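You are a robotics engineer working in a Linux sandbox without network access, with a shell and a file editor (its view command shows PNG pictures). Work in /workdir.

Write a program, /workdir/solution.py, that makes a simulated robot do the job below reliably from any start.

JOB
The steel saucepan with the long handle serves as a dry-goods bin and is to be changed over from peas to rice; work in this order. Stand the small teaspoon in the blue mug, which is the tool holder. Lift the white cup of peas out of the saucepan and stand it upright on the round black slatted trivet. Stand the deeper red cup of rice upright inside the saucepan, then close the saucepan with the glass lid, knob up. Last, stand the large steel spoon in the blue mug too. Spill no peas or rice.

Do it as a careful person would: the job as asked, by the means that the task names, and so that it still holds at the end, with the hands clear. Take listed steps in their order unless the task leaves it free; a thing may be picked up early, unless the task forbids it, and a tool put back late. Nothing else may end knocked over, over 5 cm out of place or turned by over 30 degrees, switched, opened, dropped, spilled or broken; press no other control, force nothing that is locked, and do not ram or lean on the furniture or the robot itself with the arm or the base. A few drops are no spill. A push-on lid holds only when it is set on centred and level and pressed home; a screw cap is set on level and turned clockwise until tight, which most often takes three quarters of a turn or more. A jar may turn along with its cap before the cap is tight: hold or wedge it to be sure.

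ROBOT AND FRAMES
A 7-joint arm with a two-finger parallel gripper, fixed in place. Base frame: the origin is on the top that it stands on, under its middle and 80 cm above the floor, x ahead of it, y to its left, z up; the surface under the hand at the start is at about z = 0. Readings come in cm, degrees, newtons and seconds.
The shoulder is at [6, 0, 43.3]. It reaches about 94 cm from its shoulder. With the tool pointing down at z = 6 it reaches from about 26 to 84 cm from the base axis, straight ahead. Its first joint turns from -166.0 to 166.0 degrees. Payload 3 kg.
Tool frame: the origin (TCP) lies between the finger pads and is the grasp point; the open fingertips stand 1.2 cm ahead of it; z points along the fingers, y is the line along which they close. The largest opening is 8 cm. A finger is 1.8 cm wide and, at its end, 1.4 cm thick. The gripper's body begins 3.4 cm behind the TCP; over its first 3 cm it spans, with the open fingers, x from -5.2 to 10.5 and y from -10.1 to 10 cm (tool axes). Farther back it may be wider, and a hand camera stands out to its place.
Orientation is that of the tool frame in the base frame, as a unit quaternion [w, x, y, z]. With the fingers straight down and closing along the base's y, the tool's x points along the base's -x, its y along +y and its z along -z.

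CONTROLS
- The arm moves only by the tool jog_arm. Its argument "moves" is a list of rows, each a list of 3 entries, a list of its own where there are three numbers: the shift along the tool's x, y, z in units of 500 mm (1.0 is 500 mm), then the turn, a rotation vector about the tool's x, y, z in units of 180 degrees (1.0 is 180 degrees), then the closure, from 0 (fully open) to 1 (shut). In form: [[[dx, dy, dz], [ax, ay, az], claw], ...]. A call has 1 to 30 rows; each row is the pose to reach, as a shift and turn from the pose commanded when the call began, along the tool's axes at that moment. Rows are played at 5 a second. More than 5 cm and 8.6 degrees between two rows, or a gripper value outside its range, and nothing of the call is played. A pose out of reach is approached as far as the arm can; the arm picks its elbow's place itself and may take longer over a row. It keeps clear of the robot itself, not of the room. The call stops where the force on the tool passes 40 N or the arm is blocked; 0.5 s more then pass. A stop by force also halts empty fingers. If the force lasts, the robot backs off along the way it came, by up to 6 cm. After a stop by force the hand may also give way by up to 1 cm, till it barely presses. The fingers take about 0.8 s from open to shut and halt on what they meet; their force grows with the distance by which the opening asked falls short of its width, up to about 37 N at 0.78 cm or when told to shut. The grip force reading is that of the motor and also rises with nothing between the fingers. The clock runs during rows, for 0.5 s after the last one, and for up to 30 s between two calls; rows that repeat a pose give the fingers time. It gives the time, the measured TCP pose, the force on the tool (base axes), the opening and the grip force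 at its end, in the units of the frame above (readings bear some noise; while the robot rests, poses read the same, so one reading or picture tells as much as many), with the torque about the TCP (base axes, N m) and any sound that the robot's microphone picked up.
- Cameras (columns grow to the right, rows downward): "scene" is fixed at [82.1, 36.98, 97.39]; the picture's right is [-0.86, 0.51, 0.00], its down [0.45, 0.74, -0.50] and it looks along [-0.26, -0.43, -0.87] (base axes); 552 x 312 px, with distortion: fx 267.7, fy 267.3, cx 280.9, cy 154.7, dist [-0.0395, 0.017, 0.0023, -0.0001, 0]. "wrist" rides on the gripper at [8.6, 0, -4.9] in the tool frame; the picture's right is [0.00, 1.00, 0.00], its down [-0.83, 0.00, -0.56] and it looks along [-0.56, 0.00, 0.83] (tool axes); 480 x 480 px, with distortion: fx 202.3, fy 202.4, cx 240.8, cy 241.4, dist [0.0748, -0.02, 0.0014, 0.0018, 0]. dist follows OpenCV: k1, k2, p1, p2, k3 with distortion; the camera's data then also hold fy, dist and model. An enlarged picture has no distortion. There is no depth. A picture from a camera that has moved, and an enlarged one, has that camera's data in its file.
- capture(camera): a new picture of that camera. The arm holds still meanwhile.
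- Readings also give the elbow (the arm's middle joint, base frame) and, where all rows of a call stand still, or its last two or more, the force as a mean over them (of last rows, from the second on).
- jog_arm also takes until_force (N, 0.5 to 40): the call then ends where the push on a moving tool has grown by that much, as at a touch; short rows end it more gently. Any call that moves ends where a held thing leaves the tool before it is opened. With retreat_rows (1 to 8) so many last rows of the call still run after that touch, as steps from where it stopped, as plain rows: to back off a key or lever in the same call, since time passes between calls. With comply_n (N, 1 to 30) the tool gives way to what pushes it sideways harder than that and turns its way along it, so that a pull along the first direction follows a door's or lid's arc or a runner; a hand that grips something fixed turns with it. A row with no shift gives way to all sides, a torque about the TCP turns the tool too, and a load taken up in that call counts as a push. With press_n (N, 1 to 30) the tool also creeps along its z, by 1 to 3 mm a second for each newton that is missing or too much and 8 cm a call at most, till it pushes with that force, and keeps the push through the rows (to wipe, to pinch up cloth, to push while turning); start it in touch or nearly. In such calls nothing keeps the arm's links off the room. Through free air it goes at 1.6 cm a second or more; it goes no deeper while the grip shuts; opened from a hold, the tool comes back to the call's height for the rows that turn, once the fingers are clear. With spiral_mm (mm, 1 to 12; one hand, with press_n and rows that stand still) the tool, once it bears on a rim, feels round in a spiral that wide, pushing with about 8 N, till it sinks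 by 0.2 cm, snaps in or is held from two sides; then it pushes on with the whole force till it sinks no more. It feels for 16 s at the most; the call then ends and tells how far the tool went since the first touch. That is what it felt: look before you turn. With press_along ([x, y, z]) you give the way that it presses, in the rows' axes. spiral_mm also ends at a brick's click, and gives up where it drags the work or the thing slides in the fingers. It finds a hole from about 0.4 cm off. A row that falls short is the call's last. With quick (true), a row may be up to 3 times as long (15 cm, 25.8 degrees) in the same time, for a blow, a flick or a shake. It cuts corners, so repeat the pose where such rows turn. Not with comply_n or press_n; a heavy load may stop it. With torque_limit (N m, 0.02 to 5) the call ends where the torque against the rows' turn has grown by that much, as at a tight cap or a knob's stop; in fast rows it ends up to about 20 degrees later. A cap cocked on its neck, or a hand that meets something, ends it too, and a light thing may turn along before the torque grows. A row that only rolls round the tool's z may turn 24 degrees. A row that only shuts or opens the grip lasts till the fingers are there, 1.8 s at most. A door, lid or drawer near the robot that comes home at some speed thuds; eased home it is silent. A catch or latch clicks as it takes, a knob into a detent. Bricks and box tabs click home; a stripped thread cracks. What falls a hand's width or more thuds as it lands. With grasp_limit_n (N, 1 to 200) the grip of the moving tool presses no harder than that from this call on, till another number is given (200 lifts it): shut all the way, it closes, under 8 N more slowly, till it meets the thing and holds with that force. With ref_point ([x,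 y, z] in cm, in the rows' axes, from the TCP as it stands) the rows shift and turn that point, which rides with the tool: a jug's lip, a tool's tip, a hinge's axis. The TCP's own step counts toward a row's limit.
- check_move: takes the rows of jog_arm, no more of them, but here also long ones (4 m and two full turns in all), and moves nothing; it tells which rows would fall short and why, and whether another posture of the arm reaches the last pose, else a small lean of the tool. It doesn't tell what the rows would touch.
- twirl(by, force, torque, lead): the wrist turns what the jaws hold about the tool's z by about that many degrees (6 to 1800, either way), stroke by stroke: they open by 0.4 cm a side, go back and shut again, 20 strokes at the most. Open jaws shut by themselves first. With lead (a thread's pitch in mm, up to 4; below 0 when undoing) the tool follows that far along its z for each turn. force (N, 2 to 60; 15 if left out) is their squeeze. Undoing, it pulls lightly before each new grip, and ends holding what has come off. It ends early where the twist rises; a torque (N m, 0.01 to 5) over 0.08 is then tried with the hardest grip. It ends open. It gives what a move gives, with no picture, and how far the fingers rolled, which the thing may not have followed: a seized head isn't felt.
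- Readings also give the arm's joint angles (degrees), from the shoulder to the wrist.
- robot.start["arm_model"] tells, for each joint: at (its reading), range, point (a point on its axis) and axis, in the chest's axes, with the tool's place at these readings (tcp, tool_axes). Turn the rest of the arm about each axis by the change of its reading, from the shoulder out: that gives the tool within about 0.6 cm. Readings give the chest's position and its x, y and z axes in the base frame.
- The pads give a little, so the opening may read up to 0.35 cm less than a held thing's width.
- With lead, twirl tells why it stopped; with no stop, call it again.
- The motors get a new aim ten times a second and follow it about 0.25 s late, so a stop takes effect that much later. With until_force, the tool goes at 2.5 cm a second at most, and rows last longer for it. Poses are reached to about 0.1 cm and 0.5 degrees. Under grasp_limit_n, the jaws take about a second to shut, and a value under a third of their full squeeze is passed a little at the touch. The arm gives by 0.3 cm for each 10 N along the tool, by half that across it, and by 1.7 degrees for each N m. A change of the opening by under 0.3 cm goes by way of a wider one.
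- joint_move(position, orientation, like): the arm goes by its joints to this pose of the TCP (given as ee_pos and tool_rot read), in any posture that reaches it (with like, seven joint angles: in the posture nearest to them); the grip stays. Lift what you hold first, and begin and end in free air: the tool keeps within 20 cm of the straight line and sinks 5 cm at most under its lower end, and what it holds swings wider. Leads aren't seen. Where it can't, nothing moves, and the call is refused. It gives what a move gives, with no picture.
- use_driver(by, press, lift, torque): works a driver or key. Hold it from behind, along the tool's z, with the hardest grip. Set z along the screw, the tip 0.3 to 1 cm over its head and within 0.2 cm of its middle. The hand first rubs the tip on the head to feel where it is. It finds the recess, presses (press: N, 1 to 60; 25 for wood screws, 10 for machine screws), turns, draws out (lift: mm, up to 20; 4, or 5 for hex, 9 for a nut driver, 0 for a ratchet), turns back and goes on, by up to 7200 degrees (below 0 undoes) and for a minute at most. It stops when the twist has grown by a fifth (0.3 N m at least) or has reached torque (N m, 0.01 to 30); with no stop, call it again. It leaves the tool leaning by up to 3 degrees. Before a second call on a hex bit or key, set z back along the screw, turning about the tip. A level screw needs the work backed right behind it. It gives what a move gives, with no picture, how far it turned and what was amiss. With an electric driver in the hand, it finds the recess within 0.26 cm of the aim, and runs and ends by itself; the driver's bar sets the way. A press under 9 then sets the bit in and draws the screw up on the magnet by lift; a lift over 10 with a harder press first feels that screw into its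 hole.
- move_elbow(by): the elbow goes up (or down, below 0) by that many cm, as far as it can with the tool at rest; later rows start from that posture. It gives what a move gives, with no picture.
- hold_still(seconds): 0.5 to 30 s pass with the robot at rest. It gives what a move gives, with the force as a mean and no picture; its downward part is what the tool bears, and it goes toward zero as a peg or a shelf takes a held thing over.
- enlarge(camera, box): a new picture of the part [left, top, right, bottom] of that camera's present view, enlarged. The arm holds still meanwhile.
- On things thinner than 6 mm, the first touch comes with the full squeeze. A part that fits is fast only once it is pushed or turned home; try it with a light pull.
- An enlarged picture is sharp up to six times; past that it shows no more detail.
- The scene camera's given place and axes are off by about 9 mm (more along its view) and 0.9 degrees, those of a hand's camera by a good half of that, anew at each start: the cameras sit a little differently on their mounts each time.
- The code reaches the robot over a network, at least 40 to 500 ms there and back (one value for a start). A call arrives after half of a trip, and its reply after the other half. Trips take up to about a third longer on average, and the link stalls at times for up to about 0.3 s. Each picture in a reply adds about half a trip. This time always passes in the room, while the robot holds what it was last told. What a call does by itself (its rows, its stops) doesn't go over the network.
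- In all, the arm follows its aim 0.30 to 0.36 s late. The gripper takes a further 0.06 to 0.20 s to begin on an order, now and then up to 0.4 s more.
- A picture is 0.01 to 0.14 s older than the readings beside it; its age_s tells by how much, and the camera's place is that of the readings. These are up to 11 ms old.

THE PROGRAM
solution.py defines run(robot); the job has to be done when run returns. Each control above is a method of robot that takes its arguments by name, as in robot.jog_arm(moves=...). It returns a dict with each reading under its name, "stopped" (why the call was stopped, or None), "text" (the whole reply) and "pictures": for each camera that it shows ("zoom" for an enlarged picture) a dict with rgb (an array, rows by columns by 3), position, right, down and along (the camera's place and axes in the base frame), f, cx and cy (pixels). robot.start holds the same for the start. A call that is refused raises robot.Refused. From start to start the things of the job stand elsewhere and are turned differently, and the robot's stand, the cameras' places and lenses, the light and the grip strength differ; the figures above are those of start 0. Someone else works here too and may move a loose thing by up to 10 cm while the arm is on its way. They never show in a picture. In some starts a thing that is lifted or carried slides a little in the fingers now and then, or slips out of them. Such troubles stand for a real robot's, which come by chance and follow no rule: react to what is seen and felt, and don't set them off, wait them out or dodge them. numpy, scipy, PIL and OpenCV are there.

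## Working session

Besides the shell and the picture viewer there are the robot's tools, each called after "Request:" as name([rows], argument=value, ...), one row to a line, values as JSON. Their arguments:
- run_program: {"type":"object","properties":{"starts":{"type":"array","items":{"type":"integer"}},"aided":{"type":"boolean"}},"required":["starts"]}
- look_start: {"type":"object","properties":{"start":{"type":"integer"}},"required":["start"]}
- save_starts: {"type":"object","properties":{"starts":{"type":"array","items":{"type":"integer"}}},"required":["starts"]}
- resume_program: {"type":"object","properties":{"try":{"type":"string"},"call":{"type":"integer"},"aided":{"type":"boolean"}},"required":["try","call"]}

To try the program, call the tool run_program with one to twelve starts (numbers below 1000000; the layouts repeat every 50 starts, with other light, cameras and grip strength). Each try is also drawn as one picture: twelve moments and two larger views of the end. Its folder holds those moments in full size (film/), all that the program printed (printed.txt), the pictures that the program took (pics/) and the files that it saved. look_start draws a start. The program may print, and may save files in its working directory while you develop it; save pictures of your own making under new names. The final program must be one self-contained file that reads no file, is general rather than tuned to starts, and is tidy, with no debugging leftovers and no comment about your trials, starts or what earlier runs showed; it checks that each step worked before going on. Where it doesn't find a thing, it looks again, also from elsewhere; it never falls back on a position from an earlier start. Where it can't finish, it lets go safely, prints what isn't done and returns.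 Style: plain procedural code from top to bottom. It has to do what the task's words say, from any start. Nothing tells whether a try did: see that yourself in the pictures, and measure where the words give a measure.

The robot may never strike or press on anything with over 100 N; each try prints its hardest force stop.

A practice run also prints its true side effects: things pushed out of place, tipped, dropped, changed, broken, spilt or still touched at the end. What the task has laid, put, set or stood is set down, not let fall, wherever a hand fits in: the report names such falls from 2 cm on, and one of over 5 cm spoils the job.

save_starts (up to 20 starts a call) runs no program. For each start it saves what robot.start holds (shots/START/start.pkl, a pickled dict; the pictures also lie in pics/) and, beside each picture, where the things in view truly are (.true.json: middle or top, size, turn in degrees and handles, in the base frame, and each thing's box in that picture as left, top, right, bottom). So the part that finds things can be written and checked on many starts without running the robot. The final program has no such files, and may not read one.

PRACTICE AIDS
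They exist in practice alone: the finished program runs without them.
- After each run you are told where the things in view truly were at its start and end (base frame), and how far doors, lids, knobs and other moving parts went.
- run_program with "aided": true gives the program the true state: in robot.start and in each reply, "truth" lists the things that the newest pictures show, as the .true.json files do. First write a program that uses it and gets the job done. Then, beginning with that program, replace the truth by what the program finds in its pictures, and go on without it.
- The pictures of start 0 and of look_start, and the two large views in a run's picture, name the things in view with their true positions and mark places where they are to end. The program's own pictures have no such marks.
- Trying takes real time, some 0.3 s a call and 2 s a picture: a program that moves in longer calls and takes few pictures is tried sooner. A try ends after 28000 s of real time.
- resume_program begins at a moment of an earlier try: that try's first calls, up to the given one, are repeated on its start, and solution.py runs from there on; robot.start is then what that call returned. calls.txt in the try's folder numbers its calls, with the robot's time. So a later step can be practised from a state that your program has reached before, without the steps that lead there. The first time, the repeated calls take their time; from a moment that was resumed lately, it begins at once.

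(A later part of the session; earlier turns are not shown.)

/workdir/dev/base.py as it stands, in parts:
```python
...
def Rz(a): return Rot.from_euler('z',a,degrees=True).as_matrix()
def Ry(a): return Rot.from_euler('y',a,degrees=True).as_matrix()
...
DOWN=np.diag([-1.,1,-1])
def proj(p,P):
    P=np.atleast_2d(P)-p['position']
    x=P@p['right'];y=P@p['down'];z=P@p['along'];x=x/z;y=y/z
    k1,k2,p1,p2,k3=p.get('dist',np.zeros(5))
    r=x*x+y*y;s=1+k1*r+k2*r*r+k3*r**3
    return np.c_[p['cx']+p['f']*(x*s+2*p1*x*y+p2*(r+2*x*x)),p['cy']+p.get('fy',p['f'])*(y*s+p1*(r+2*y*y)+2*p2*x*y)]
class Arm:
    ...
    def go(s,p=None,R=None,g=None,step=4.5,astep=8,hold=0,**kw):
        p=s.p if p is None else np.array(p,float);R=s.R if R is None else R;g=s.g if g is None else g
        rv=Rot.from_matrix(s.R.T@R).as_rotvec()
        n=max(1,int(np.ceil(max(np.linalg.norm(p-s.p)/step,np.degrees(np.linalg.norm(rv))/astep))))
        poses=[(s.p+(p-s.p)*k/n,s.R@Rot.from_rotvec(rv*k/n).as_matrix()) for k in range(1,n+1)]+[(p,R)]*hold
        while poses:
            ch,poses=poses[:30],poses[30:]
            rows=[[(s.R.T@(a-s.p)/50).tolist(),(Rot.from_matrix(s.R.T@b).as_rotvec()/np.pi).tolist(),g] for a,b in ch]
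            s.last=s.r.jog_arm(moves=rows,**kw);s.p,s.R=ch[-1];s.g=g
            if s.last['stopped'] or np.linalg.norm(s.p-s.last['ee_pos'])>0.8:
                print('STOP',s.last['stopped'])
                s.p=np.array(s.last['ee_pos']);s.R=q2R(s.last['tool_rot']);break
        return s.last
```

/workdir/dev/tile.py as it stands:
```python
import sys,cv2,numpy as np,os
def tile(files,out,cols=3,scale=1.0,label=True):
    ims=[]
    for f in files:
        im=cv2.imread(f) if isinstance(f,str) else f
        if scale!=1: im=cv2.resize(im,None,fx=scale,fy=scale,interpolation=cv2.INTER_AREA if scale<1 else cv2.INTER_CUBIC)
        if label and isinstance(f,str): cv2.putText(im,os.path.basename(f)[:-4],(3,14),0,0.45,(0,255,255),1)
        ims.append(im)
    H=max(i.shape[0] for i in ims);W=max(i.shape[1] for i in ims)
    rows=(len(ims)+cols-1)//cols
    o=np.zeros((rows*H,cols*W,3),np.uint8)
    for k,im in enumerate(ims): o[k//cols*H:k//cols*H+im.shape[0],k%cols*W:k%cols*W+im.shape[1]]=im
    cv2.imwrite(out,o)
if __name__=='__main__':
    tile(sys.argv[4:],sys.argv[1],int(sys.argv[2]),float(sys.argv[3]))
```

Request:
run_program(starts=[17], aided=true)

```text
start 17: the program ran to its end; ended at 95 s after 53 calls; force stops 0; side effects: none; picture: runs/007_start17/film.png
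truly, at the start (base frame, cm): teaspoon middle [56.6, 11.9, 0.7], turned 9.0 degrees; mug middle [63.4, -18.3, 4.8], turned -93.0 degrees; cup of peas middle [47.0, -19.0, 4.3], turned 180.0 degrees; trivet middle [25.7, 5.3, 0.9], turned 109.0 degrees; cup of rice middle [30.5, -24.8, 4.3], turned 115.0 degrees; saucepan middle [47.0, -27.3, 4.9], turned -90.0 degrees; saucepan lid middle [85.2, 1.5, 2.9], turned -12.0 degrees; spoon middle [49.7, -0.1, 0.9], turned 180.0 degrees
truly, at the end (base frame, cm): teaspoon middle [56.6, 11.9, 0.7], turned 9.0 degrees; mug middle [63.4, -18.3, 4.8], turned -93.0 degrees; trivet middle [25.7, 5.3, 0.9], turned 109.0 degrees; cup of rice middle [30.5, -24.8, 4.3], turned 115.0 degrees; saucepan middle [47.0, -27.3, 4.9], turned -90.0 degrees; saucepan lid middle [85.4, 1.4, 2.9], turned -11.0 degrees; spoon middle [49.7, -0.1, 0.9], turned 180.0 degrees; garlic bulb middle [78.0, -21.0, 4.4], turned -160.0 degrees; wooden board middle [88.0, -25.0, 0.9], turned -178.0 degrees; onion middle [98.0, -20.0, 5.7], turned 180.0 degrees; carrot middle [88.0, -31.0, 3.4], turned -172.0 degrees; mortar middle [65.0, -38.0, 4.3], turned 180.0 degrees; left pot cupboard door middle [83.4, 9.1, -34.5], turned to 0.0 degrees (shut 0.0, open 108.0); peeled quail egg middle [78.8, -43.3, 1.7], turned 0.0 degrees
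truly, parts that move: left pot cupboard door turns from 0 (shut) to 108 (open) degrees: 0 at the start, 0 to 0 on the way, 0 at the end
e force on the tool changed by as much as was asked; the commanded pose now lies on the row's line, as far along as the tool got
r 3.5 edge [-3.46  0.06  2.85] [0.1, -0.5, 0.1] [85.3  1.4  2.9]
STOP stopped in row 18: the force on the tool changed by as much as was asked; the commanded pose now lies on the row's line, as far along as the tool got
r 5.5 edge [-5.46 -0.01  2.18] [-0.2, -0.1, 0.9] [85.3  1.4  2.9]
time_s: 79.1
ee_pos: [79.9, 1.32, 3.67]
tool_rot: [0.0, 0.953, -0.001, 0.302]
contact_force: [-0.9, 0.6, 3.9]
mean force: [-0.88, 0.19, 2.14]
ft_torque: [0.0, 0.01, -0.02]
grip_width: 0.0
finger_force: 19.9
joint angles: [2.8, 67.8, -5.9, 88.6, -19.7, -12.4, -157.0]
elbow: [38.61, 0.62, 47.49]
joints allow a turn about the tool's z of: [360.0, -100.0]
chest position: [0.0, 0.0, 43.3]
chest axes: [[1.0, 0.0, 0.0001], [0.0, 1.0, 0.0], [-0.0001, 0.0, 1.0]]
dragged time_s: 81.5
ee_pos: [76.83, 1.37, 3.64]
tool_rot: [0.0, 0.953, -0.002, 0.302]
contact_force: [-0.2, 0.0, -0.2]
mean force: [-0.39, 0.04, 0.07]
ft_torque: [0.01, 0.02, 0.07]
grip_width: 0.0
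finger_force: 19.7
joint angles: [5.6, 64.9, -9.0, 96.5, -19.1, -17.4, -155.4]
elbow: [37.96, 1.87, 49.28]
joints allow a turn about the tool's z of: [360.0, -130.0]
chest position: [0.0, 0.0, 43.3]
chest axes: [[1.0, 0.0, 0.0], [0.0, 1.0, 0.0], [0.0, 0.0, 1.0]] [85.4  1.4  2.9]
STOP stopped in row 25: the force on the tool changed by as much as was asked; the commanded pose now lies on the row's line, as far along as the tool got
r 8.2 edge [-8.18 -0.06  1.22] [-0.8, 0.1, 0.7] [85.4  1.4  2.9]
time_s: 91.6
ee_pos: [77.27, 1.23, 2.71]
tool_rot: [0.0, 0.953, -0.001, 0.301]
contact_force: [0.4, -0.3, 0.2]
mean force: [0.2, -0.11, 0.11]
ft_torque: [-0.04, -0.01, 0.0]
grip_width: 0.0
finger_force: 19.5
joint angles: [5.4, 66.9, -9.3, 94.0, -21.0, -17.0, -153.4]
elbow: [38.26, 1.49, 48.1]
joints allow a turn about the tool's z of: [360.0, -130.0]
chest position: [0.0, 0.0, 43.3]
chest axes: [[1.0, 0.0, 0.0], [0.0, 1.0, 0.0], [0.0, 0.0, 1.0]]
dragged time_s: 94.0
ee_pos: [74.28, 1.28, 2.54]
tool_rot: [0.0, 0.953, -0.001, 0.301]
contact_force: [0.2, 0.5, -0.5]
mean force: [-0.3, -0.04, 0.32]
ft_torque: [-0.01, 0.0, 0.0]
grip_width: 0.0
finger_force: 19.9
joint angles: [8.5, 65.0, -12.3, 100.9, -19.8, -21.9, -152.3]
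elbow: [38.01, 2.96, 49.58]
joints allow a turn about the tool's z of: [360.0, -110.0]
chest position: [0.0, 0.0, 43.3]
chest axes: [[1.0, 0.0, 0.0], [0.0, 1.0, 0.0], [0.0, 0.0, 1.0]] [85.4  1.4  2.9]
```

```bash
cd /workdir; cat $(ls -d runs/* | tail -1)/printed.txt | grep -v -E "^chest|^elbow|^joints allow|^tool_rot|^time_s"
```

```text
[85.2  1.5  2.9]
[85.2  1.5  2.9]
off [-0.04894399  0.0015708  -1.49920046]
STOP stopped in row 16: the force on the tool changed by as much as was asked; the commanded pose now lies on the row's line, as far along as the tool got
r 11 edge [-10.92   0.09   0.02] [0.7, 0.5, 0.9] [85.2  1.5  2.9]
STOP stopped in row 13: the force on the tool changed by as much as was asked; the commanded pose now lies on the row's line, as far along as the tool got
r 9.2 edge [-9.26 -0.01  0.89] [-0.4, 0.9, 0.2] [85.2  1.5  2.9]
STOP stopped in row 13: the force on the tool changed by as much as was asked; the commanded pose now lies on the row's line, as far along as the tool got
r 8.8 edge [-8.82  0.    1.11] [0.1, 0.2, 0.2] [85.2  1.5  2.9]
STOP stopped in row 12: the force on the tool changed by as much as was asked; the commanded pose now lies on the row's line, as far along as the tool got
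r 8.4 edge [-8.39  0.04  1.14] [0.6, 1.1, 1.5] [85.2  1.5  2.9]
STOP stopped in row 10: the force on the tool changed by as much as was asked; the commanded pose now lies on the row's line, as far along as the tool got
r 8.0 edge [-8.02 -0.11  1.27] [0.6, 0.0, 1.2] [85.2  1.5  2.9]
STOP stopped in row 12: the force on the tool changed by as much as was asked; the commanded pose now lies on the row's line, as far along as the tool got
r 7.6 edge [-7.6   0.01  1.43] [0.0, -0.6, 0.9] [85.2  1.5  2.9]
STOP stopped in row 13: the force on the tool changed by as much as was asked; the commanded pose now lies on the row's line, as far along as the tool got
r 7.2 edge [-7.21  0.03  1.57] [1.1, 0.5, 1.1] [85.2  1.5  2.9]
STOP stopped in row 11: the force on the tool changed by as much as was asked; the commanded pose now lies on the row's line, as far along as the tool got
r 6.8 edge [-6.79 -0.01  1.71] [-1.2, 0.7, -0.2] [85.3  1.5  2.9]
STOP stopped in row 12: the force on the tool changed by as much as was asked; the commanded pose now lies on the row's line, as far along as the tool got
r 6.2 edge [-6.18  0.02  1.9 ] [-0.9, -0.3, 0.6] [85.3  1.4  2.9]
STOP stopped in row 11: the force on the tool changed by as much as was asked; the commanded pose now lies on the row's line, as far along as the tool got
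r 5.5 edge [-5.56  0.    2.1 ] [-0.8, 0.1, 0.4] [85.3  1.4  2.9]
STOP stopped in row 10: the force on the tool changed by as much as was asked; the commanded pose now lies on the row's line, as far along as the tool got
r 4.5 edge [-4.54  0.01  2.5 ] [0.0, -0.5, -0.4] [85.3  1.4  2.9]
STOP stopped in row 10: the force on the tool changed by as much as was asked; the commanded pose now lies on the row's line, as far along as the tool got
r 3.5 edge [-3.46  0.06  2.85] [0.1, -0.5, 0.1] [85.3  1.4  2.9]
STOP stopped in row 18: the force on the tool changed by as much as was asked; the commanded pose now lies on the row's line, as far along as the tool got
r 5.5 edge [-5.46 -0.01  2.18] [-0.2, -0.1, 0.9] [85.3  1.4  2.9]
ee_pos: [79.9, 1.32, 3.67]
contact_force: [-0.9, 0.6, 3.9]
mean force: [-0.88, 0.19, 2.14]
ft_torque: [0.0, 0.01, -0.02]
grip_width: 0.0
finger_force: 19.9
joint angles: [2.8, 67.8, -5.9, 88.6, -19.7, -12.4, -157.0]
dragged time_s: 81.5
ee_pos: [76.83, 1.37, 3.64]
contact_force: [-0.2, 0.0, -0.2]
mean force: [-0.39, 0.04, 0.07]
ft_torque: [0.01, 0.02, 0.07]
grip_width: 0.0
finger_force: 19.7
joint angles: [5.6, 64.9, -9.0, 96.5, -19.1, -17.4, -155.4]
STOP stopped in row 25: the force on the tool changed by as much as was asked; the commanded pose now lies on the row's line, as far along as the tool got
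r 8.2 edge [-8.18 -0.06  1.22] [-0.8, 0.1, 0.7] [85.4  1.4  2.9]
ee_pos: [77.27, 1.23, 2.71]
contact_force: [0.4, -0.3, 0.2]
mean force: [0.2, -0.11, 0.11]
ft_torque: [-0.04, -0.01, 0.0]
grip_width: 0.0
finger_force: 19.5
joint angles: [5.4, 66.9, -9.3, 94.0, -21.0, -17.0, -153.4]
dragged time_s: 94.0
ee_pos: [74.28, 1.28, 2.54]
contact_force: [0.2, 0.5, -0.5]
mean force: [-0.3, -0.04, 0.32]
ft_torque: [-0.01, 0.0, 0.0]
grip_width: 0.0
finger_force: 19.9
joint angles: [8.5, 65.0, -12.3, 100.9, -19.8, -21.9, -152.3]
```

```bash
cd /workdir
sed -i "s/print('STOP',s.last\['stopped'\])/s.stops+=1/; s/s.g=0.0$/s.g=0.0;s.stops=0/" dev/base.py
cat dev/base.py > solution.py; cat >> solution.py <<'E'
def run(robot):
    A=Arm(robot)
    def lid():
        for t in A.last.get('truth',[]):
            if t['name']=='saucepan lid': return np.array(t['centre'])
    def mean(t=2):
        r=robot.hold_still(seconds=t);A.last=r;return np.array(r.get('mean force',r['contact_force'])),r['ft_torque']
    A.go([60,0,35])
    A.go([65,0,30],Rz(90)@DOWN);A.go([70,0,25],Rz(179)@DOWN)
    R=Ry(-30)@Rz(179.9)@DOWN
    L=lid()
    A.go([L[0]-3,L[1],12],R)
    A.last=robot.capture(camera='wrist');L=lid();print(L,'zero',mean(4))
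    A.go([L[0],L[1],5.0]);r=A.go(g=1,hold=5);print('knob',r['grip_width'],r['finger_force'])
    A.go(A.p+[0,0,3]);print('weight',mean(4),A.last['grip_width'])
    A.go([72,0,8]);A.go([72,0,5.0],step=0.5);A.go(g=0,hold=4);A.go([68,0,13])
    A.last=robot.capture(camera='wrist');L=lid();print(L)
    off=min([R@np.array([s*0.9,0,1.2]) for s in (1,-1)],key=lambda v:v[2])
    # push the rim
    A.go([L[0]-12,L[1],8],g=1,hold=3);A.go(np.array([L[0]-12,L[1],0.3])-off)
    F=[]
    A.go(A.p+[2,0,0])
    for k in range(8):
        r=A.go(A.p+[0.6,0,0],step=0.15);F.append(mean(1)[0])
    print('push',np.round(F,2)[:,[0,2]].tolist(),lid())
    A.go(A.p+[-1,0,0]);A.go(A.p+[0,0,6])
    for rr,n in [(8.5,5),(8.5,15),(6,5),(6,15)]:
        L=lid();A.go(np.array([L[0]-rr,L[1],4])-off)
        A.go(A.p-[0,0,4],step=0.2,until_force=2)
        pa=(A.R.T@[0,0,-1.]).tolist()
        A.go(hold=5,press_n=n,press_along=pa);A.p=np.array(A.last['ee_pos'])
        r=A.go(A.p-[1.5,0,0],step=0.15,press_n=n,press_along=pa);A.p=np.array(A.last['ee_pos'])
        print(rr,n,'drag',r['ee_pos'],mean(1),L,lid())
        A.go(A.p+[0,0,4])
E
```

```text
(no output)
```

Request:
run_program(starts=[17], aided=true)

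```text
start 17: the program ran to its end; ended at 115 s after 60 calls; force stops 0; side effects: none; picture: runs/008_start17/film.png
truly, at the start (base frame, cm): teaspoon middle [56.6, 11.9, 0.7], turned 9.0 degrees; mug middle [63.4, -18.3, 4.8], turned -93.0 degrees; cup of peas middle [47.0, -19.0, 4.3], turned 180.0 degrees; trivet middle [25.7, 5.3, 0.9], turned 109.0 degrees; cup of rice middle [30.5, -24.8, 4.3], turned 115.0 degrees; saucepan middle [47.0, -27.3, 4.9], turned -90.0 degrees; saucepan lid middle [85.2, 1.5, 2.9], turned -12.0 degrees; spoon middle [49.7, -0.1, 0.9], turned 180.0 degrees
truly, at the end (base frame, cm): teaspoon middle [56.6, 11.9, 0.7], turned 9.0 degrees; mug middle [63.4, -18.3, 4.8], turned -93.0 degrees; cup of peas middle [47.0, -19.0, 4.3], turned 180.0 degrees; trivet middle [25.7, 5.3, 0.9], turned 109.0 degrees; saucepan middle [47.0, -27.3, 4.9], turned -90.0 degrees; saucepan lid middle [69.4, 0.1, 2.9], turned -12.0 degrees; spoon middle [49.7, -0.1, 0.9], turned 180.0 degrees; garlic bulb middle [78.0, -21.0, 4.4], turned -160.0 degrees; wooden board middle [88.0, -25.0, 0.9], turned -178.0 degrees; mortar middle [65.0, -38.0, 4.3], turned 180.0 degrees; carrot middle [88.0, -31.0, 3.4], turned -172.0 degrees; onion middle [98.0, -20.0, 5.7], turned 180.0 degrees
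truly, parts that move: left pot cupboard door turns from 0 (shut) to 108 (open) degrees: 0 at the start, 0 to 0 on the way, 0 at the end; right pot cupboard door turns from 0 (shut) to 108 (open) degrees: 0 at the start, 0 to 0 on the way, 0 at the end
[85.2  1.5  2.9] zero (array([ 0.09, -0.06, -0.04]), [0.0, -0.01, -0.01])
knob 4.02 24.8
weight (array([-0.07,  0.13, -3.  ]), [0.0, -0.02, 0.01]) 4.02
[71.9  0.   2.9]
push [[-0.18, 0.05], [-0.13, -0.14], [0.12, 0.07], [0.03, -0.01], [-0.02, 0.19], [0.12, 0.16], [-0.1, -0.1], [0.01, -0.27]] [71.9  0.   2.9]
8.5 5 drag [62.13, 0.04, 2.6] (array([2.57, 0.21, 5.18]), [0.01, -0.05, 0.04]) [71.9  0.   2.9] [70.9  0.   2.9]
8.5 15 drag [61.37, 0.05, 2.6] (array([ 6.48, -0.28, 14.97]), [0.0, 0.0, 0.01]) [70.8  0.   2.9] [69.8  0.1  2.9]
6 5 drag [62.07, 0.21, 2.9] (array([0.67, 1.02, 2.1 ]), [0.0, -0.02, -0.02]) [69.5  0.1  2.9] [69.5  0.1  2.9]
6 15 drag [62.42, 0.1, 3.08] (array([ 4.25, -0.22, 10.67]), [-0.09, -0.04, 0.06]) [69.5  0.1  2.9] [69.4  0.1  2.9]
```

```bash
cd /workdir
cat dev/base.py > solution.py; cat >> solution.py <<'E'
def run(robot):
    A=Arm(robot)
    def T(n='spoon'):
        for t in A.last.get('truth',[]):
            if t['name']==n: return t
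    def S():
        t=T();return (t['centre'],t['yaw'],t['tilt'],t['foot_top_z']) if t else None
    def mean(t=2):
        r=robot.hold_still(seconds=t);A.last=r;return np.round(r.get('mean force',r['contact_force']),2).tolist(),r['ft_torque']
    sc=robot.start['pictures']['scene']
    def zoom(P,w=46):
        u,v=proj(sc,P)[0];A.last=robot.enlarge(camera='scene',box=[int(u-w),int(v-w*.57),int(u+w),int(v+w*.57)])
    A.go([58,0,20]);A.go([58,0,8],g=0.6)
    A.last=robot.capture(camera='wrist');t=T();c=np.array(t['centre']);print(S())
    zoom(c)
    a=np.radians(t['yaw']);d=np.array([np.cos(a),np.sin(a),0])
    g=c-d*(9.45-1.5);g[2]=1.32
    A.go(g+[0,0,2]);A.go(g,step=1);r=A.go(g=1,hold=4);print('grip',r['grip_width'],r['finger_force'],r['ee_pos'],S())
    A.go(g+[0,0,6],step=2);print('lifted',mean(4),A.last['grip_width'],S())
    A.last=robot.capture(camera='wrist');zoom(g+d*8+[0,0,6],60)
    A.go(g+[0,0,20]);
    for lim in [8,5,3,2,1]:
        r=A.go(hold=10,grasp_limit_n=lim);print(lim,r['grip_width'],r['finger_force'],S())
    A.last=robot.capture(camera='wrist');zoom(g+[0,0,12],70)
    r=A.go(hold=5,grasp_limit_n=200);print(r['grip_width'],r['finger_force'],S())
E
```

```text
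(no output)
```

Request:
run_program(starts=[17], aided=true)

```text
start 17: the program ran to its end; ended at 34 s after 20 calls; force stops 0; side effects: dessert spoon is still touched; picture: runs/009_start17/film.png
truly, at the start (base frame, cm): teaspoon middle [56.6, 11.9, 0.7], turned 9.0 degrees; mug middle [63.4, -18.3, 4.8], turned -93.0 degrees; cup of peas middle [47.0, -19.0, 4.3], turned 180.0 degrees; trivet middle [25.7, 5.3, 0.9], turned 109.0 degrees; cup of rice middle [30.5, -24.8, 4.3], turned 115.0 degrees; saucepan middle [47.0, -27.3, 4.9], turned -90.0 degrees; saucepan lid middle [85.2, 1.5, 2.9], turned -12.0 degrees; spoon middle [49.7, -0.1, 0.9], turned 180.0 degrees
truly, at the end (base frame, cm): teaspoon middle [56.6, 11.9, 0.7], turned 9.0 degrees; mug middle [63.4, -18.3, 4.8], turned -93.0 degrees; cup of peas middle [47.0, -19.0, 4.3], turned 180.0 degrees; trivet middle [25.7, 5.3, 0.9], turned 109.0 degrees; cup of rice middle [30.5, -24.8, 4.3], turned 115.0 degrees; saucepan middle [47.0, -27.3, 4.9], turned -90.0 degrees; saucepan lid middle [85.2, 1.5, 2.9], turned -12.0 degrees; spoon middle [57.9, -0.1, 11.5], turned 3.0 degrees; garlic bulb middle [78.0, -21.0, 4.4], turned -160.0 degrees; mortar middle [65.0, -38.0, 4.3], turned 180.0 degrees; wooden board middle [88.0, -25.0, 0.9], turned -178.0 degrees
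truly, parts that move: right pot cupboard door turns from 0 (shut) to 108 (open) degrees: 0 at the start, 0 to 0 on the way, 0 at the end
([49.7, -0.1, 0.9], 180.0, 0, [0.0, 1.8])
grip 1.16 25.0 [57.74, -0.09, 1.33] ([49.8, -0.1, 0.9], -180.0, 2, [-0.1, 1.8])
lifted ([0.03, 0.02, -0.22], [0.02, 0.01, 0.02]) 1.17 ([50.2, 0.0, 3.7], 180.0, 23, [-0.8, 8.3])
8 1.21 8.9 ([59.3, -0.1, 11.6], 0.0, 102, [2.1, 21.0])
5 1.22 5.1 ([58.9, -0.1, 11.5], 0.0, 99, [2.0, 21.0])
3 1.23 2.5 ([57.9, -0.1, 11.5], 3.0, 92, [2.0, 21.0])
2 1.23 2.4 ([57.9, -0.1, 11.5], 3.0, 92, [2.0, 21.0])
1 1.23 3.0 ([57.9, -0.1, 11.5], 3.0, 92, [2.0, 21.0])
1.15 24.9 ([57.9, -0.1, 11.5], 3.0, 92, [2.0, 21.0])
```

```bash
cd /workdir; P=$(ls -d runs/* | tail -1)/pics; python3 dev/tile.py dev/a.png 3 1 $(ls $P/*.png | tail -n +3)
```

```text
(no output)
```

View /workdir/dev/a.png

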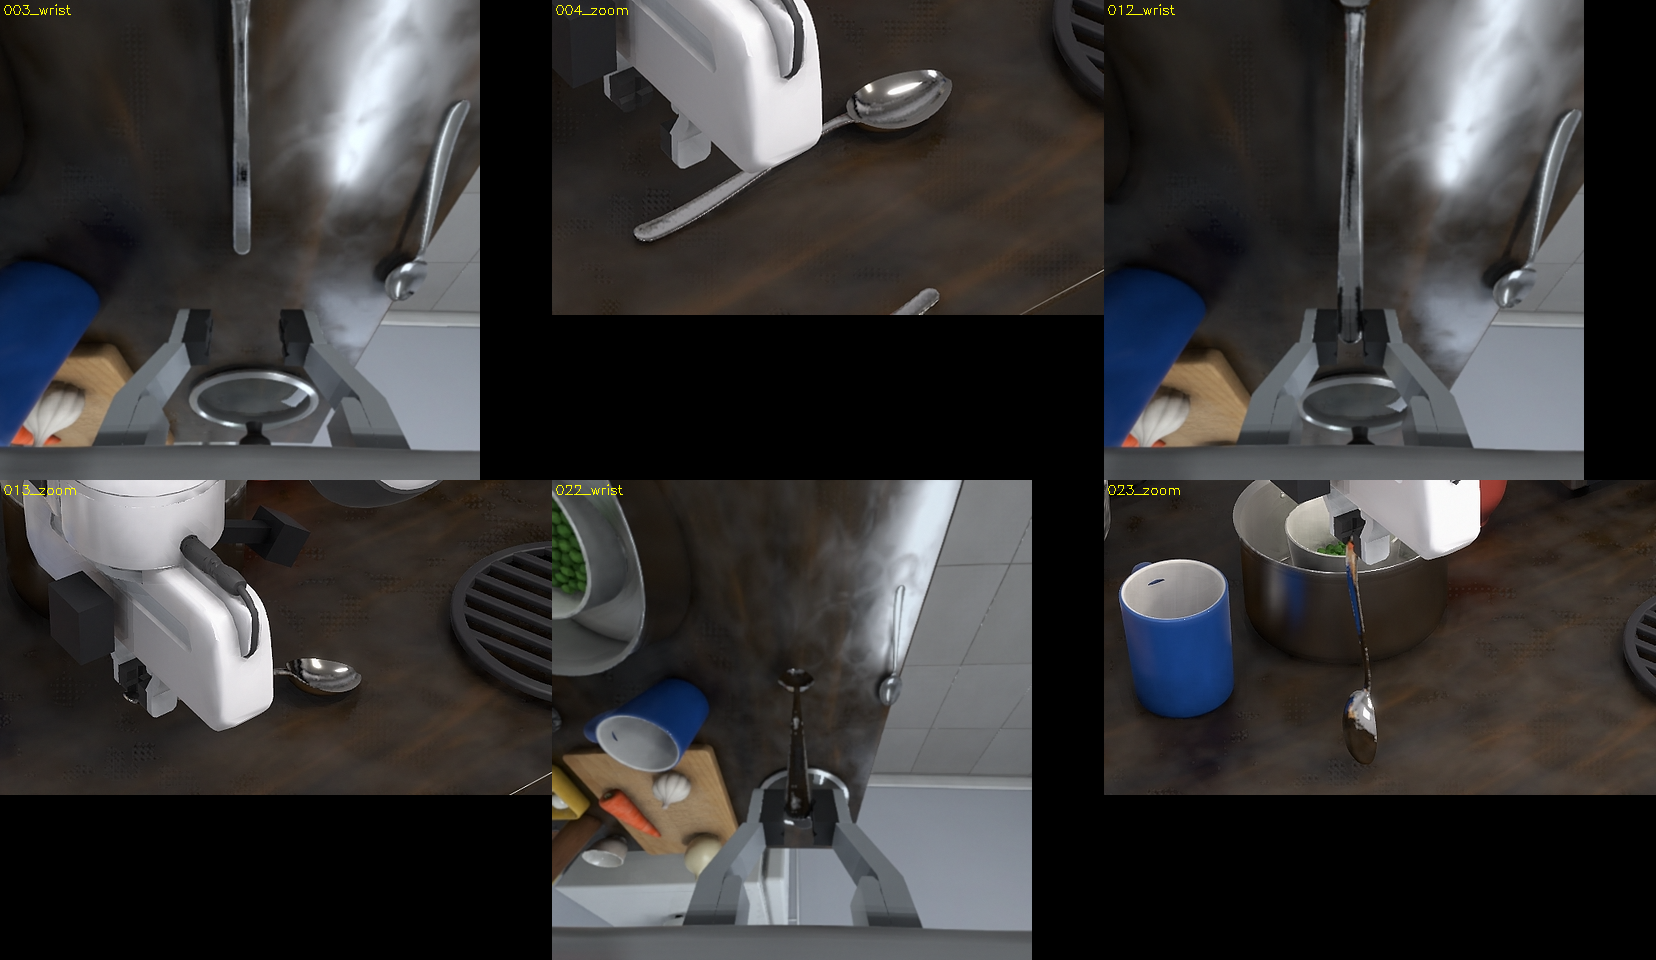

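```bash
cd /workdir
cat dev/base.py > solution.py; cat >> solution.py <<'E'
def run(robot):
    A=Arm(robot)
    def T(n='spoon'):
        for t in A.last.get('truth',[]):
            if t['name']==n: return t
    def S():
        t=T();return (t['centre'],t['yaw'],t['tilt'],t['foot_top_z']) if t else None
    def Ld():
        t=T('saucepan lid');return (t['centre'],t['yaw'],t['tilt'],t['foot_top_z']) if t else None
    sc=robot.start['pictures']['scene']
    def zoom(P,w=46):
        u,v=proj(sc,P)[0];A.last=robot.enlarge(camera='scene',box=[int(u-w),int(v-w*.57),int(u+w),int(v+w*.57)])
    A.go([58,0,20]);A.go([58,0,8],g=0.6)
    A.last=robot.capture(camera='wrist');t=T();c=np.array(t['centre'])
    a=np.radians(t['yaw']);d=np.array([np.cos(a),np.sin(a),0])
    g=c-d*(9.45-1.2);g[2]=1.3
    A.go(g+[0,0,2]);A.go(g,step=1);r=A.go(g=1,hold=4);print('grip',r['grip_width'])
    for k in range(1,10):
        a=np.radians(10*k);A.go(g+d*17*(1-np.cos(a))+[0,0,17*np.sin(a)],step=3)
    A.go([50,0,24]);A.go(hold=8,grasp_limit_n=3);A.go(hold=4,grasp_limit_n=200);print(S())
    A.go(R=Rz(55)@DOWN)
    zoom([50,0,12],70)
    A.go([72,1.5,22],Rz(120)@DOWN);A.go(R=Rz(179.9)@DOWN);print(S())
    R=Ry(-25)@Rz(179.9)@DOWN
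    A.go([71,1.5,22],R);print(S())
    for k in range(8,1,-1):
        a=np.radians(10*k);A.go([74-17.7*np.cos(a),1.5,1.0+17.7*np.sin(a)],step=3);print(10*k,np.round(A.last['ee_pos'],1),S())
    zoom([75,1.5,1]);A.last=robot.capture(camera='wrist');print(Ld())
E
```

```text
(no output)
```

Request:
run_program(starts=[17], aided=true)

```text
start 17: the program ran to its end; ended at 40 s after 32 calls; force stops 0; side effects: none; picture: runs/010_start17/film.png
truly, at the start (base frame, cm): teaspoon middle [56.6, 11.9, 0.7], turned 9.0 degrees; mug middle [63.4, -18.3, 4.8], turned -93.0 degrees; cup of peas middle [47.0, -19.0, 4.3], turned 180.0 degrees; trivet middle [25.7, 5.3, 0.9], turned 109.0 degrees; cup of rice middle [30.5, -24.8, 4.3], turned 115.0 degrees; saucepan middle [47.0, -27.3, 4.9], turned -90.0 degrees; saucepan lid middle [85.2, 1.5, 2.9], turned -12.0 degrees; spoon middle [49.7, -0.1, 0.9], turned 180.0 degrees
truly, at the end (base frame, cm): teaspoon middle [56.6, 11.9, 0.7], turned 9.0 degrees; mug middle [63.4, -18.3, 4.8], turned -93.0 degrees; cup of peas middle [47.0, -19.0, 4.3], turned 180.0 degrees; trivet middle [25.7, 5.3, 0.9], turned 109.0 degrees; saucepan middle [47.0, -27.3, 4.9], turned -90.0 degrees; saucepan lid middle [85.2, 1.5, 2.9], turned -12.0 degrees; spoon middle [69.8, -1.1, 1.0], turned -26.0 degrees; garlic bulb middle [78.0, -21.0, 4.4], turned -160.0 degrees; mortar middle [65.0, -38.0, 4.3], turned 180.0 degrees; wooden board middle [88.0, -25.0, 0.9], turned -178.0 degrees; carrot middle [88.0, -31.0, 3.4], turned -172.0 degrees
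truly, parts that move: right pot cupboard door turns from 0 (shut) to 108 (open) degrees: 0 at the start, 0 to 0 on the way, 0 at the end; left pot cupboard door turns from 0 (shut) to 108 (open) degrees: 0 at the start, 0 to 0 on the way, 0 at the end; left burner knob turns from 0 (shut) to 160 (open) degrees: 0 at the start, 0 to 0 on the way, 0 at the end
grip 1.18
([69.8, -1.1, 1.0], -26.0, 177, [-0.3, 2.2])
([69.8, -1.1, 1.0], -26.0, 177, [-0.3, 2.2])
([69.8, -1.1, 1.0], -26.0, 177, [-0.3, 2.2])
80 [71.   1.5 18.4] ([69.8, -1.1, 1.0], -26.0, 177, [-0.3, 2.2])
70 [67.9  1.6 17.7] ([69.8, -1.1, 1.0], -26.0, 177, [-0.3, 2.2])
60 [65.2  1.5 16.4] ([69.8, -1.1, 1.0], -26.0, 177, [-0.3, 2.2])
50 [62.6  1.5 14.6] ([69.8, -1.1, 1.0], -26.0, 177, [-0.3, 2.2])
40 [60.5  1.5 12.4] ([69.8, -1.1, 1.0], -26.0, 177, [-0.3, 2.2])
30 [58.8  1.5  9.9] ([69.8, -1.1, 1.0], -26.0, 177, [-0.3, 2.2])
20 [57.3  1.5  7.1] ([69.8, -1.1, 1.0], -26.0, 177, [-0.3, 2.2])
([85.2, 1.5, 2.9], -12.0, 0, [0.0, 5.8])
```

```bash
cd /workdir; R=$(ls -d runs/* | tail -1); P=$R/pics; python3 dev/tile.py dev/a.png 3 1 $(ls $P/*.png | tail -n +4); tail -2 $R/calls.txt
```

```text
31 39.6 s enlarge
32 39.8 s capture
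```

View /workdir/dev/a.png

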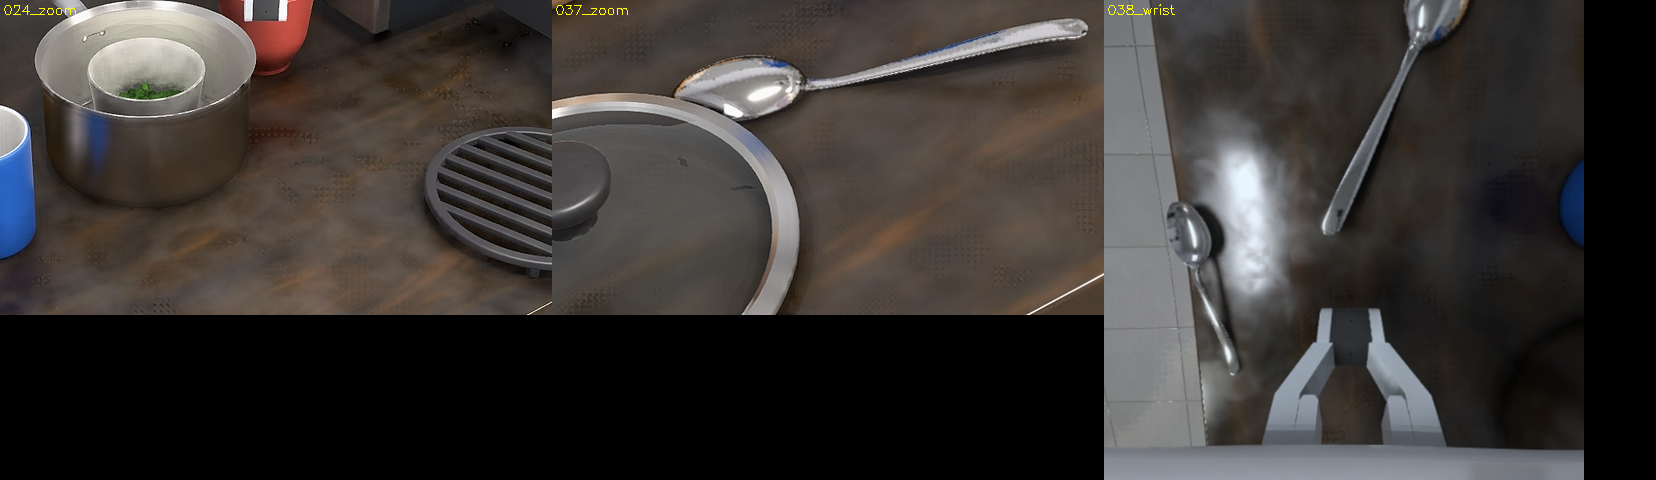

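```bash
cd /workdir; python3 - <<'E'
s=open('solution.py').read()
s=s.replace("[0,0,17*np.sin(a)],step=3)\n","[0,0,17*np.sin(a)],step=3);print(k,A.last['grip_width'],A.last['stopped'],S())\n")
i=s.index("    A.go([50,0,24])")
s=s[:i]+"    A.go([50,0,24]);print(A.last['grip_width'],A.last['stopped'],S())\n"
open('solution.py','w').write(s)
E
```

```text
(no output)
```

Request:
run_program(starts=[17], aided=true)

```text
start 17: the program ran to its end; ended at 20 s after 16 calls; force stops 0; side effects: dessert spoon is still touched; picture: runs/011_start17/film.png
truly, at the start (base frame, cm): teaspoon middle [56.6, 11.9, 0.7], turned 9.0 degrees; mug middle [63.4, -18.3, 4.8], turned -93.0 degrees; cup of peas middle [47.0, -19.0, 4.3], turned 180.0 degrees; trivet middle [25.7, 5.3, 0.9], turned 109.0 degrees; cup of rice middle [30.5, -24.8, 4.3], turned 115.0 degrees; saucepan middle [47.0, -27.3, 4.9], turned -90.0 degrees; saucepan lid middle [85.2, 1.5, 2.9], turned -12.0 degrees; spoon middle [49.7, -0.1, 0.9], turned 180.0 degrees
truly, at the end (base frame, cm): teaspoon middle [56.6, 11.9, 0.7], turned 9.0 degrees; mug middle [63.4, -18.3, 4.8], turned -93.0 degrees; cup of peas middle [47.0, -19.0, 4.3], turned 180.0 degrees; trivet middle [25.7, 5.3, 0.9], turned 109.0 degrees; cup of rice middle [30.5, -24.8, 4.3], turned 115.0 degrees; saucepan middle [47.0, -27.3, 4.9], turned -90.0 degrees; saucepan lid middle [85.2, 1.5, 2.9], turned -12.0 degrees; spoon middle [41.5, 0.0, 23.0], turned -180.0 degrees; garlic bulb middle [78.0, -21.0, 4.4], turned -160.0 degrees
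truly, parts that move: right pot cupboard door turns from 0 (shut) to 108 (open) degrees: 0 at the start, 0 to 0 on the way, 0 at the end; left pot cupboard door turns from 0 (shut) to 108 (open) degrees: 0 at the start, 0 to 0 on the way, 0 at the end; left burner knob turns from 0 (shut) to 160 (open) degrees: 0 at the start, 0 to 0 on the way, 0 at the end
grip 1.17
1 1.17 None ([49.5, -0.2, 3.1], -180.0, 5, [1.4, 4.8])
2 1.17 None ([48.8, -0.1, 6.1], -180.0, 5, [4.4, 7.9])
3 1.17 None ([47.5, -0.2, 8.7], -180.0, 5, [6.9, 10.4])
4 1.17 None ([45.8, -0.2, 11.3], -180.0, 5, [9.6, 13.0])
5 1.17 None ([43.7, -0.2, 13.3], -180.0, 5, [11.6, 15.0])
6 1.17 None ([41.2, -0.1, 15.1], -180.0, 5, [13.3, 16.8])
7 1.17 None ([38.5, -0.2, 16.3], -180.0, 5, [14.6, 18.1])
8 1.17 None ([35.6, -0.3, 17.0], -180.0, 5, [15.3, 18.7])
9 1.17 None ([32.7, -0.1, 17.1], -180.0, 5, [15.4, 18.8])
1.17 None ([41.5, 0.0, 22.9], -180.0, 5, [21.2, 24.7])
```

```bash
cd /workdir
cat > dev/lib.py <<'E'
import numpy as np, cv2
from types import SimpleNamespace
from scipy.spatial.transform import Rotation

DOWN = np.diag([-1.0, 1.0, -1.0])
def unit(deg): return np.array([np.cos(np.radians(deg)), np.sin(np.radians(deg))])
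def bearing(v): return np.degrees(np.arctan2(v[1], v[0]))
def wrap(deg): return (deg + 180.0) % 360.0 - 180.0
def pose(place, yaw=0.0, lean=(0.0, 0.0)): return np.array([*place, yaw, *lean], float)
def axes(p):
    p = np.asarray(p, float); zero = np.zeros_like(p[..., 0])
    swing = Rotation.from_rotvec(np.stack([p[..., 5], -p[..., 4], zero], -1), degrees=True)
    twist = Rotation.from_rotvec(np.stack([zero, zero, p[..., 3]], -1), degrees=True)
    return (swing * twist).as_matrix() @ DOWN
def read_pose(reply, yaw_near):
    w, x, y, z = reply['tool_rot']; R = Rotation.from_quat([x, y, z, w]).as_matrix()
    side = np.hypot(*R[:2, 2]); lean = R[:2, 2] / max(side, 1e-9) * np.degrees(np.arctan2(side, -R[2, 2]))
    twist = (axes(pose([0, 0, 0], 0, lean)) @ DOWN).T @ R @ DOWN
    return pose(reply['ee_pos'], yaw_near + wrap(bearing(twist[:, 0]) - yaw_near), lean)
def begin(robot):
    s = robot.start; q = s['joint angles']
    return SimpleNamespace(robot=robot, last=s, aim=read_pose(s, q[0] + q[2] - q[6]), claw=0.0, model=s['arm_model'], chest=np.array(s['chest position']))
def rows_for(origin, poses, claw):
    R = axes(origin)
    return [[(R.T @ (p[:3] - origin[:3]) / 50).tolist(), (Rotation.from_matrix(R.T @ axes(p)).as_rotvec() / np.pi).tolist(), float(claw)] for p in poses]
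def between(a, stops, step, turn):
    out = []
    for b in stops:
        d = b - a; n = int(np.ceil(max(np.linalg.norm(d[:3]) / step, (abs(d[3]) + np.hypot(*d[4:])) / turn, 1e-6)))
        out += [a + d * k / n for k in range(1, n + 1)]; a = b
    return out
def move(s, *stops, step=4.0, turn=8.0, claw=None, hold=0, **opt):
    s.claw = s.claw if claw is None else claw
    path = between(s.aim, stops or [s.aim], step, turn); path += [path[-1]] * hold
    while path:
        n = 20 if len(path) > 20 and abs(path[min(29, len(path) - 1)][3:] - s.aim[3:]).sum() > 170 else 30
        part, path = path[:n], path[n:]
        s.last = s.robot.jog_arm(moves=rows_for(s.aim, part, s.claw), **opt)
        s.aim = part[-1]
        if s.last['stopped'] or 'out of reach' in s.last['text'] or 'press_n' in opt:
            s.aim = read_pose(s.last, s.aim[3]); return False
    return True
def shifted(p, d): return p + np.array([*d, 0, 0, 0], float)
def proj(p, P):
    P = np.atleast_2d(P) - p['position']
    x = P @ p['right']; y = P @ p['down']; z = P @ p['along']; x = x / z; y = y / z
    k1, k2, p1, p2, k3 = p.get('dist', np.zeros(5))
    r = x * x + y * y; f = 1 + k1 * r + k2 * r * r + k3 * r ** 3
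    return np.c_[p['cx'] + p['f'] * (x * f + 2 * p1 * x * y + p2 * (r + 2 * x * x)), p['cy'] + p.get('fy', p['f']) * (y * f + p1 * (r + 2 * y * y) + 2 * p2 * x * y)]
def true(s, n):
    for t in s.last.get('truth', []):
        if t['name'] == n: return t
def show(s, n):
    t = true(s, n); return (t['centre'], t['yaw'], t['tilt']) if t else None
def zoom(s, cam, P, w):
    p = s.robot.capture(camera=cam)['pictures'][cam] if cam == 'wrist' else s.robot.start['pictures'][cam]
    u, v = proj(p, P)[0]; h = w if cam == 'wrist' else w * .57
    s.last = s.robot.enlarge(camera=cam, box=[int(u - w), int(v - h), int(u + w), int(v + h)])
E
cat dev/lib.py > solution.py; cat >> solution.py <<'E'
def run(robot):
    s=begin(robot)
    print(move(s,pose([52,22,25],-90,[0,-20]),pose([52,22,12],-90,[0,-50])),s.last['joint angles'])
    print(move(s,pose([52,22,5.8],-90,[0,-56])),s.last['joint angles'])
    zoom(s,'wrist',[49.7,-0.1,1],70);zoom(s,'wrist',[56.6,11.9,1],90)
    print(move(s,pose([46,22,5.0],-90,[0,-56])),s.last['joint angles'])
    zoom(s,'wrist',[44,-0.1,1],40)
    print(move(s,pose([70,22,4.9],-55,56*unit(-55))),s.last['joint angles'])
    zoom(s,'wrist',[85.2,1.5,2],62);zoom(s,'wrist',[78.5,-2.5,1],40)
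    print(move(s,pose([52,22,13],-90,[0,-56])),s.last['joint angles'])
    zoom(s,'wrist',[47,-19,6],50)
E
```

```text
(no output)
```

Request:
run_program(starts=[17], aided=true)

```text
start 17: the program ran to its end; ended at 15 s after 17 calls; force stops 0; side effects: none; picture: runs/012_start17/film.png
truly, at the start (base frame, cm): teaspoon middle [56.6, 11.9, 0.7], turned 9.0 degrees; mug middle [63.4, -18.3, 4.8], turned -93.0 degrees; cup of peas middle [47.0, -19.0, 4.3], turned 180.0 degrees; trivet middle [25.7, 5.3, 0.9], turned 109.0 degrees; cup of rice middle [30.5, -24.8, 4.3], turned 115.0 degrees; saucepan middle [47.0, -27.3, 4.9], turned -90.0 degrees; saucepan lid middle [85.2, 1.5, 2.9], turned -12.0 degrees; spoon middle [49.7, -0.1, 0.9], turned 180.0 degrees
truly, at the end (base frame, cm): teaspoon middle [56.6, 11.9, 0.7], turned 9.0 degrees; mug middle [63.4, -18.3, 4.8], turned -93.0 degrees; cup of peas middle [47.0, -19.0, 4.3], turned 180.0 degrees; trivet middle [25.7, 5.3, 0.9], turned 109.0 degrees; cup of rice middle [30.5, -24.8, 4.3], turned 115.0 degrees; saucepan middle [47.0, -27.3, 4.9], turned -90.0 degrees; saucepan lid middle [85.2, 1.5, 2.9], turned -12.0 degrees; spoon middle [49.7, -0.1, 0.9], turned 180.0 degrees
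truly, parts that move: right pot cupboard door turns from 0 (shut) to 108 (open) degrees: 0 at the start, 0 to 0 on the way, 0 at the end; left pot cupboard door turns from 0 (shut) to 108 (open) degrees: 0 at the start, 0 to 0 on the way, 0 at the end
True [90.6, 67.0, -54.8, 109.9, 15.9, 61.5, 119.0]
True [90.7, 82.1, -54.7, 100.2, 23.4, 66.3, 118.8]
True [99.9, 81.3, -54.1, 109.1, 28.4, 64.9, 118.9]
True [77.9, 93.5, -59.4, 88.1, 20.0, 36.1, 96.6]
True [96.5, 78.2, -61.9, 106.3, 23.6, 69.3, 113.0]
```

```bash
cd /workdir; R=$(ls -d runs/* | tail -1); P=$R/pics; python3 dev/tile.py dev/a.png 3 1 $(ls $P/*zoom.png)
```

```text
(no output)
```

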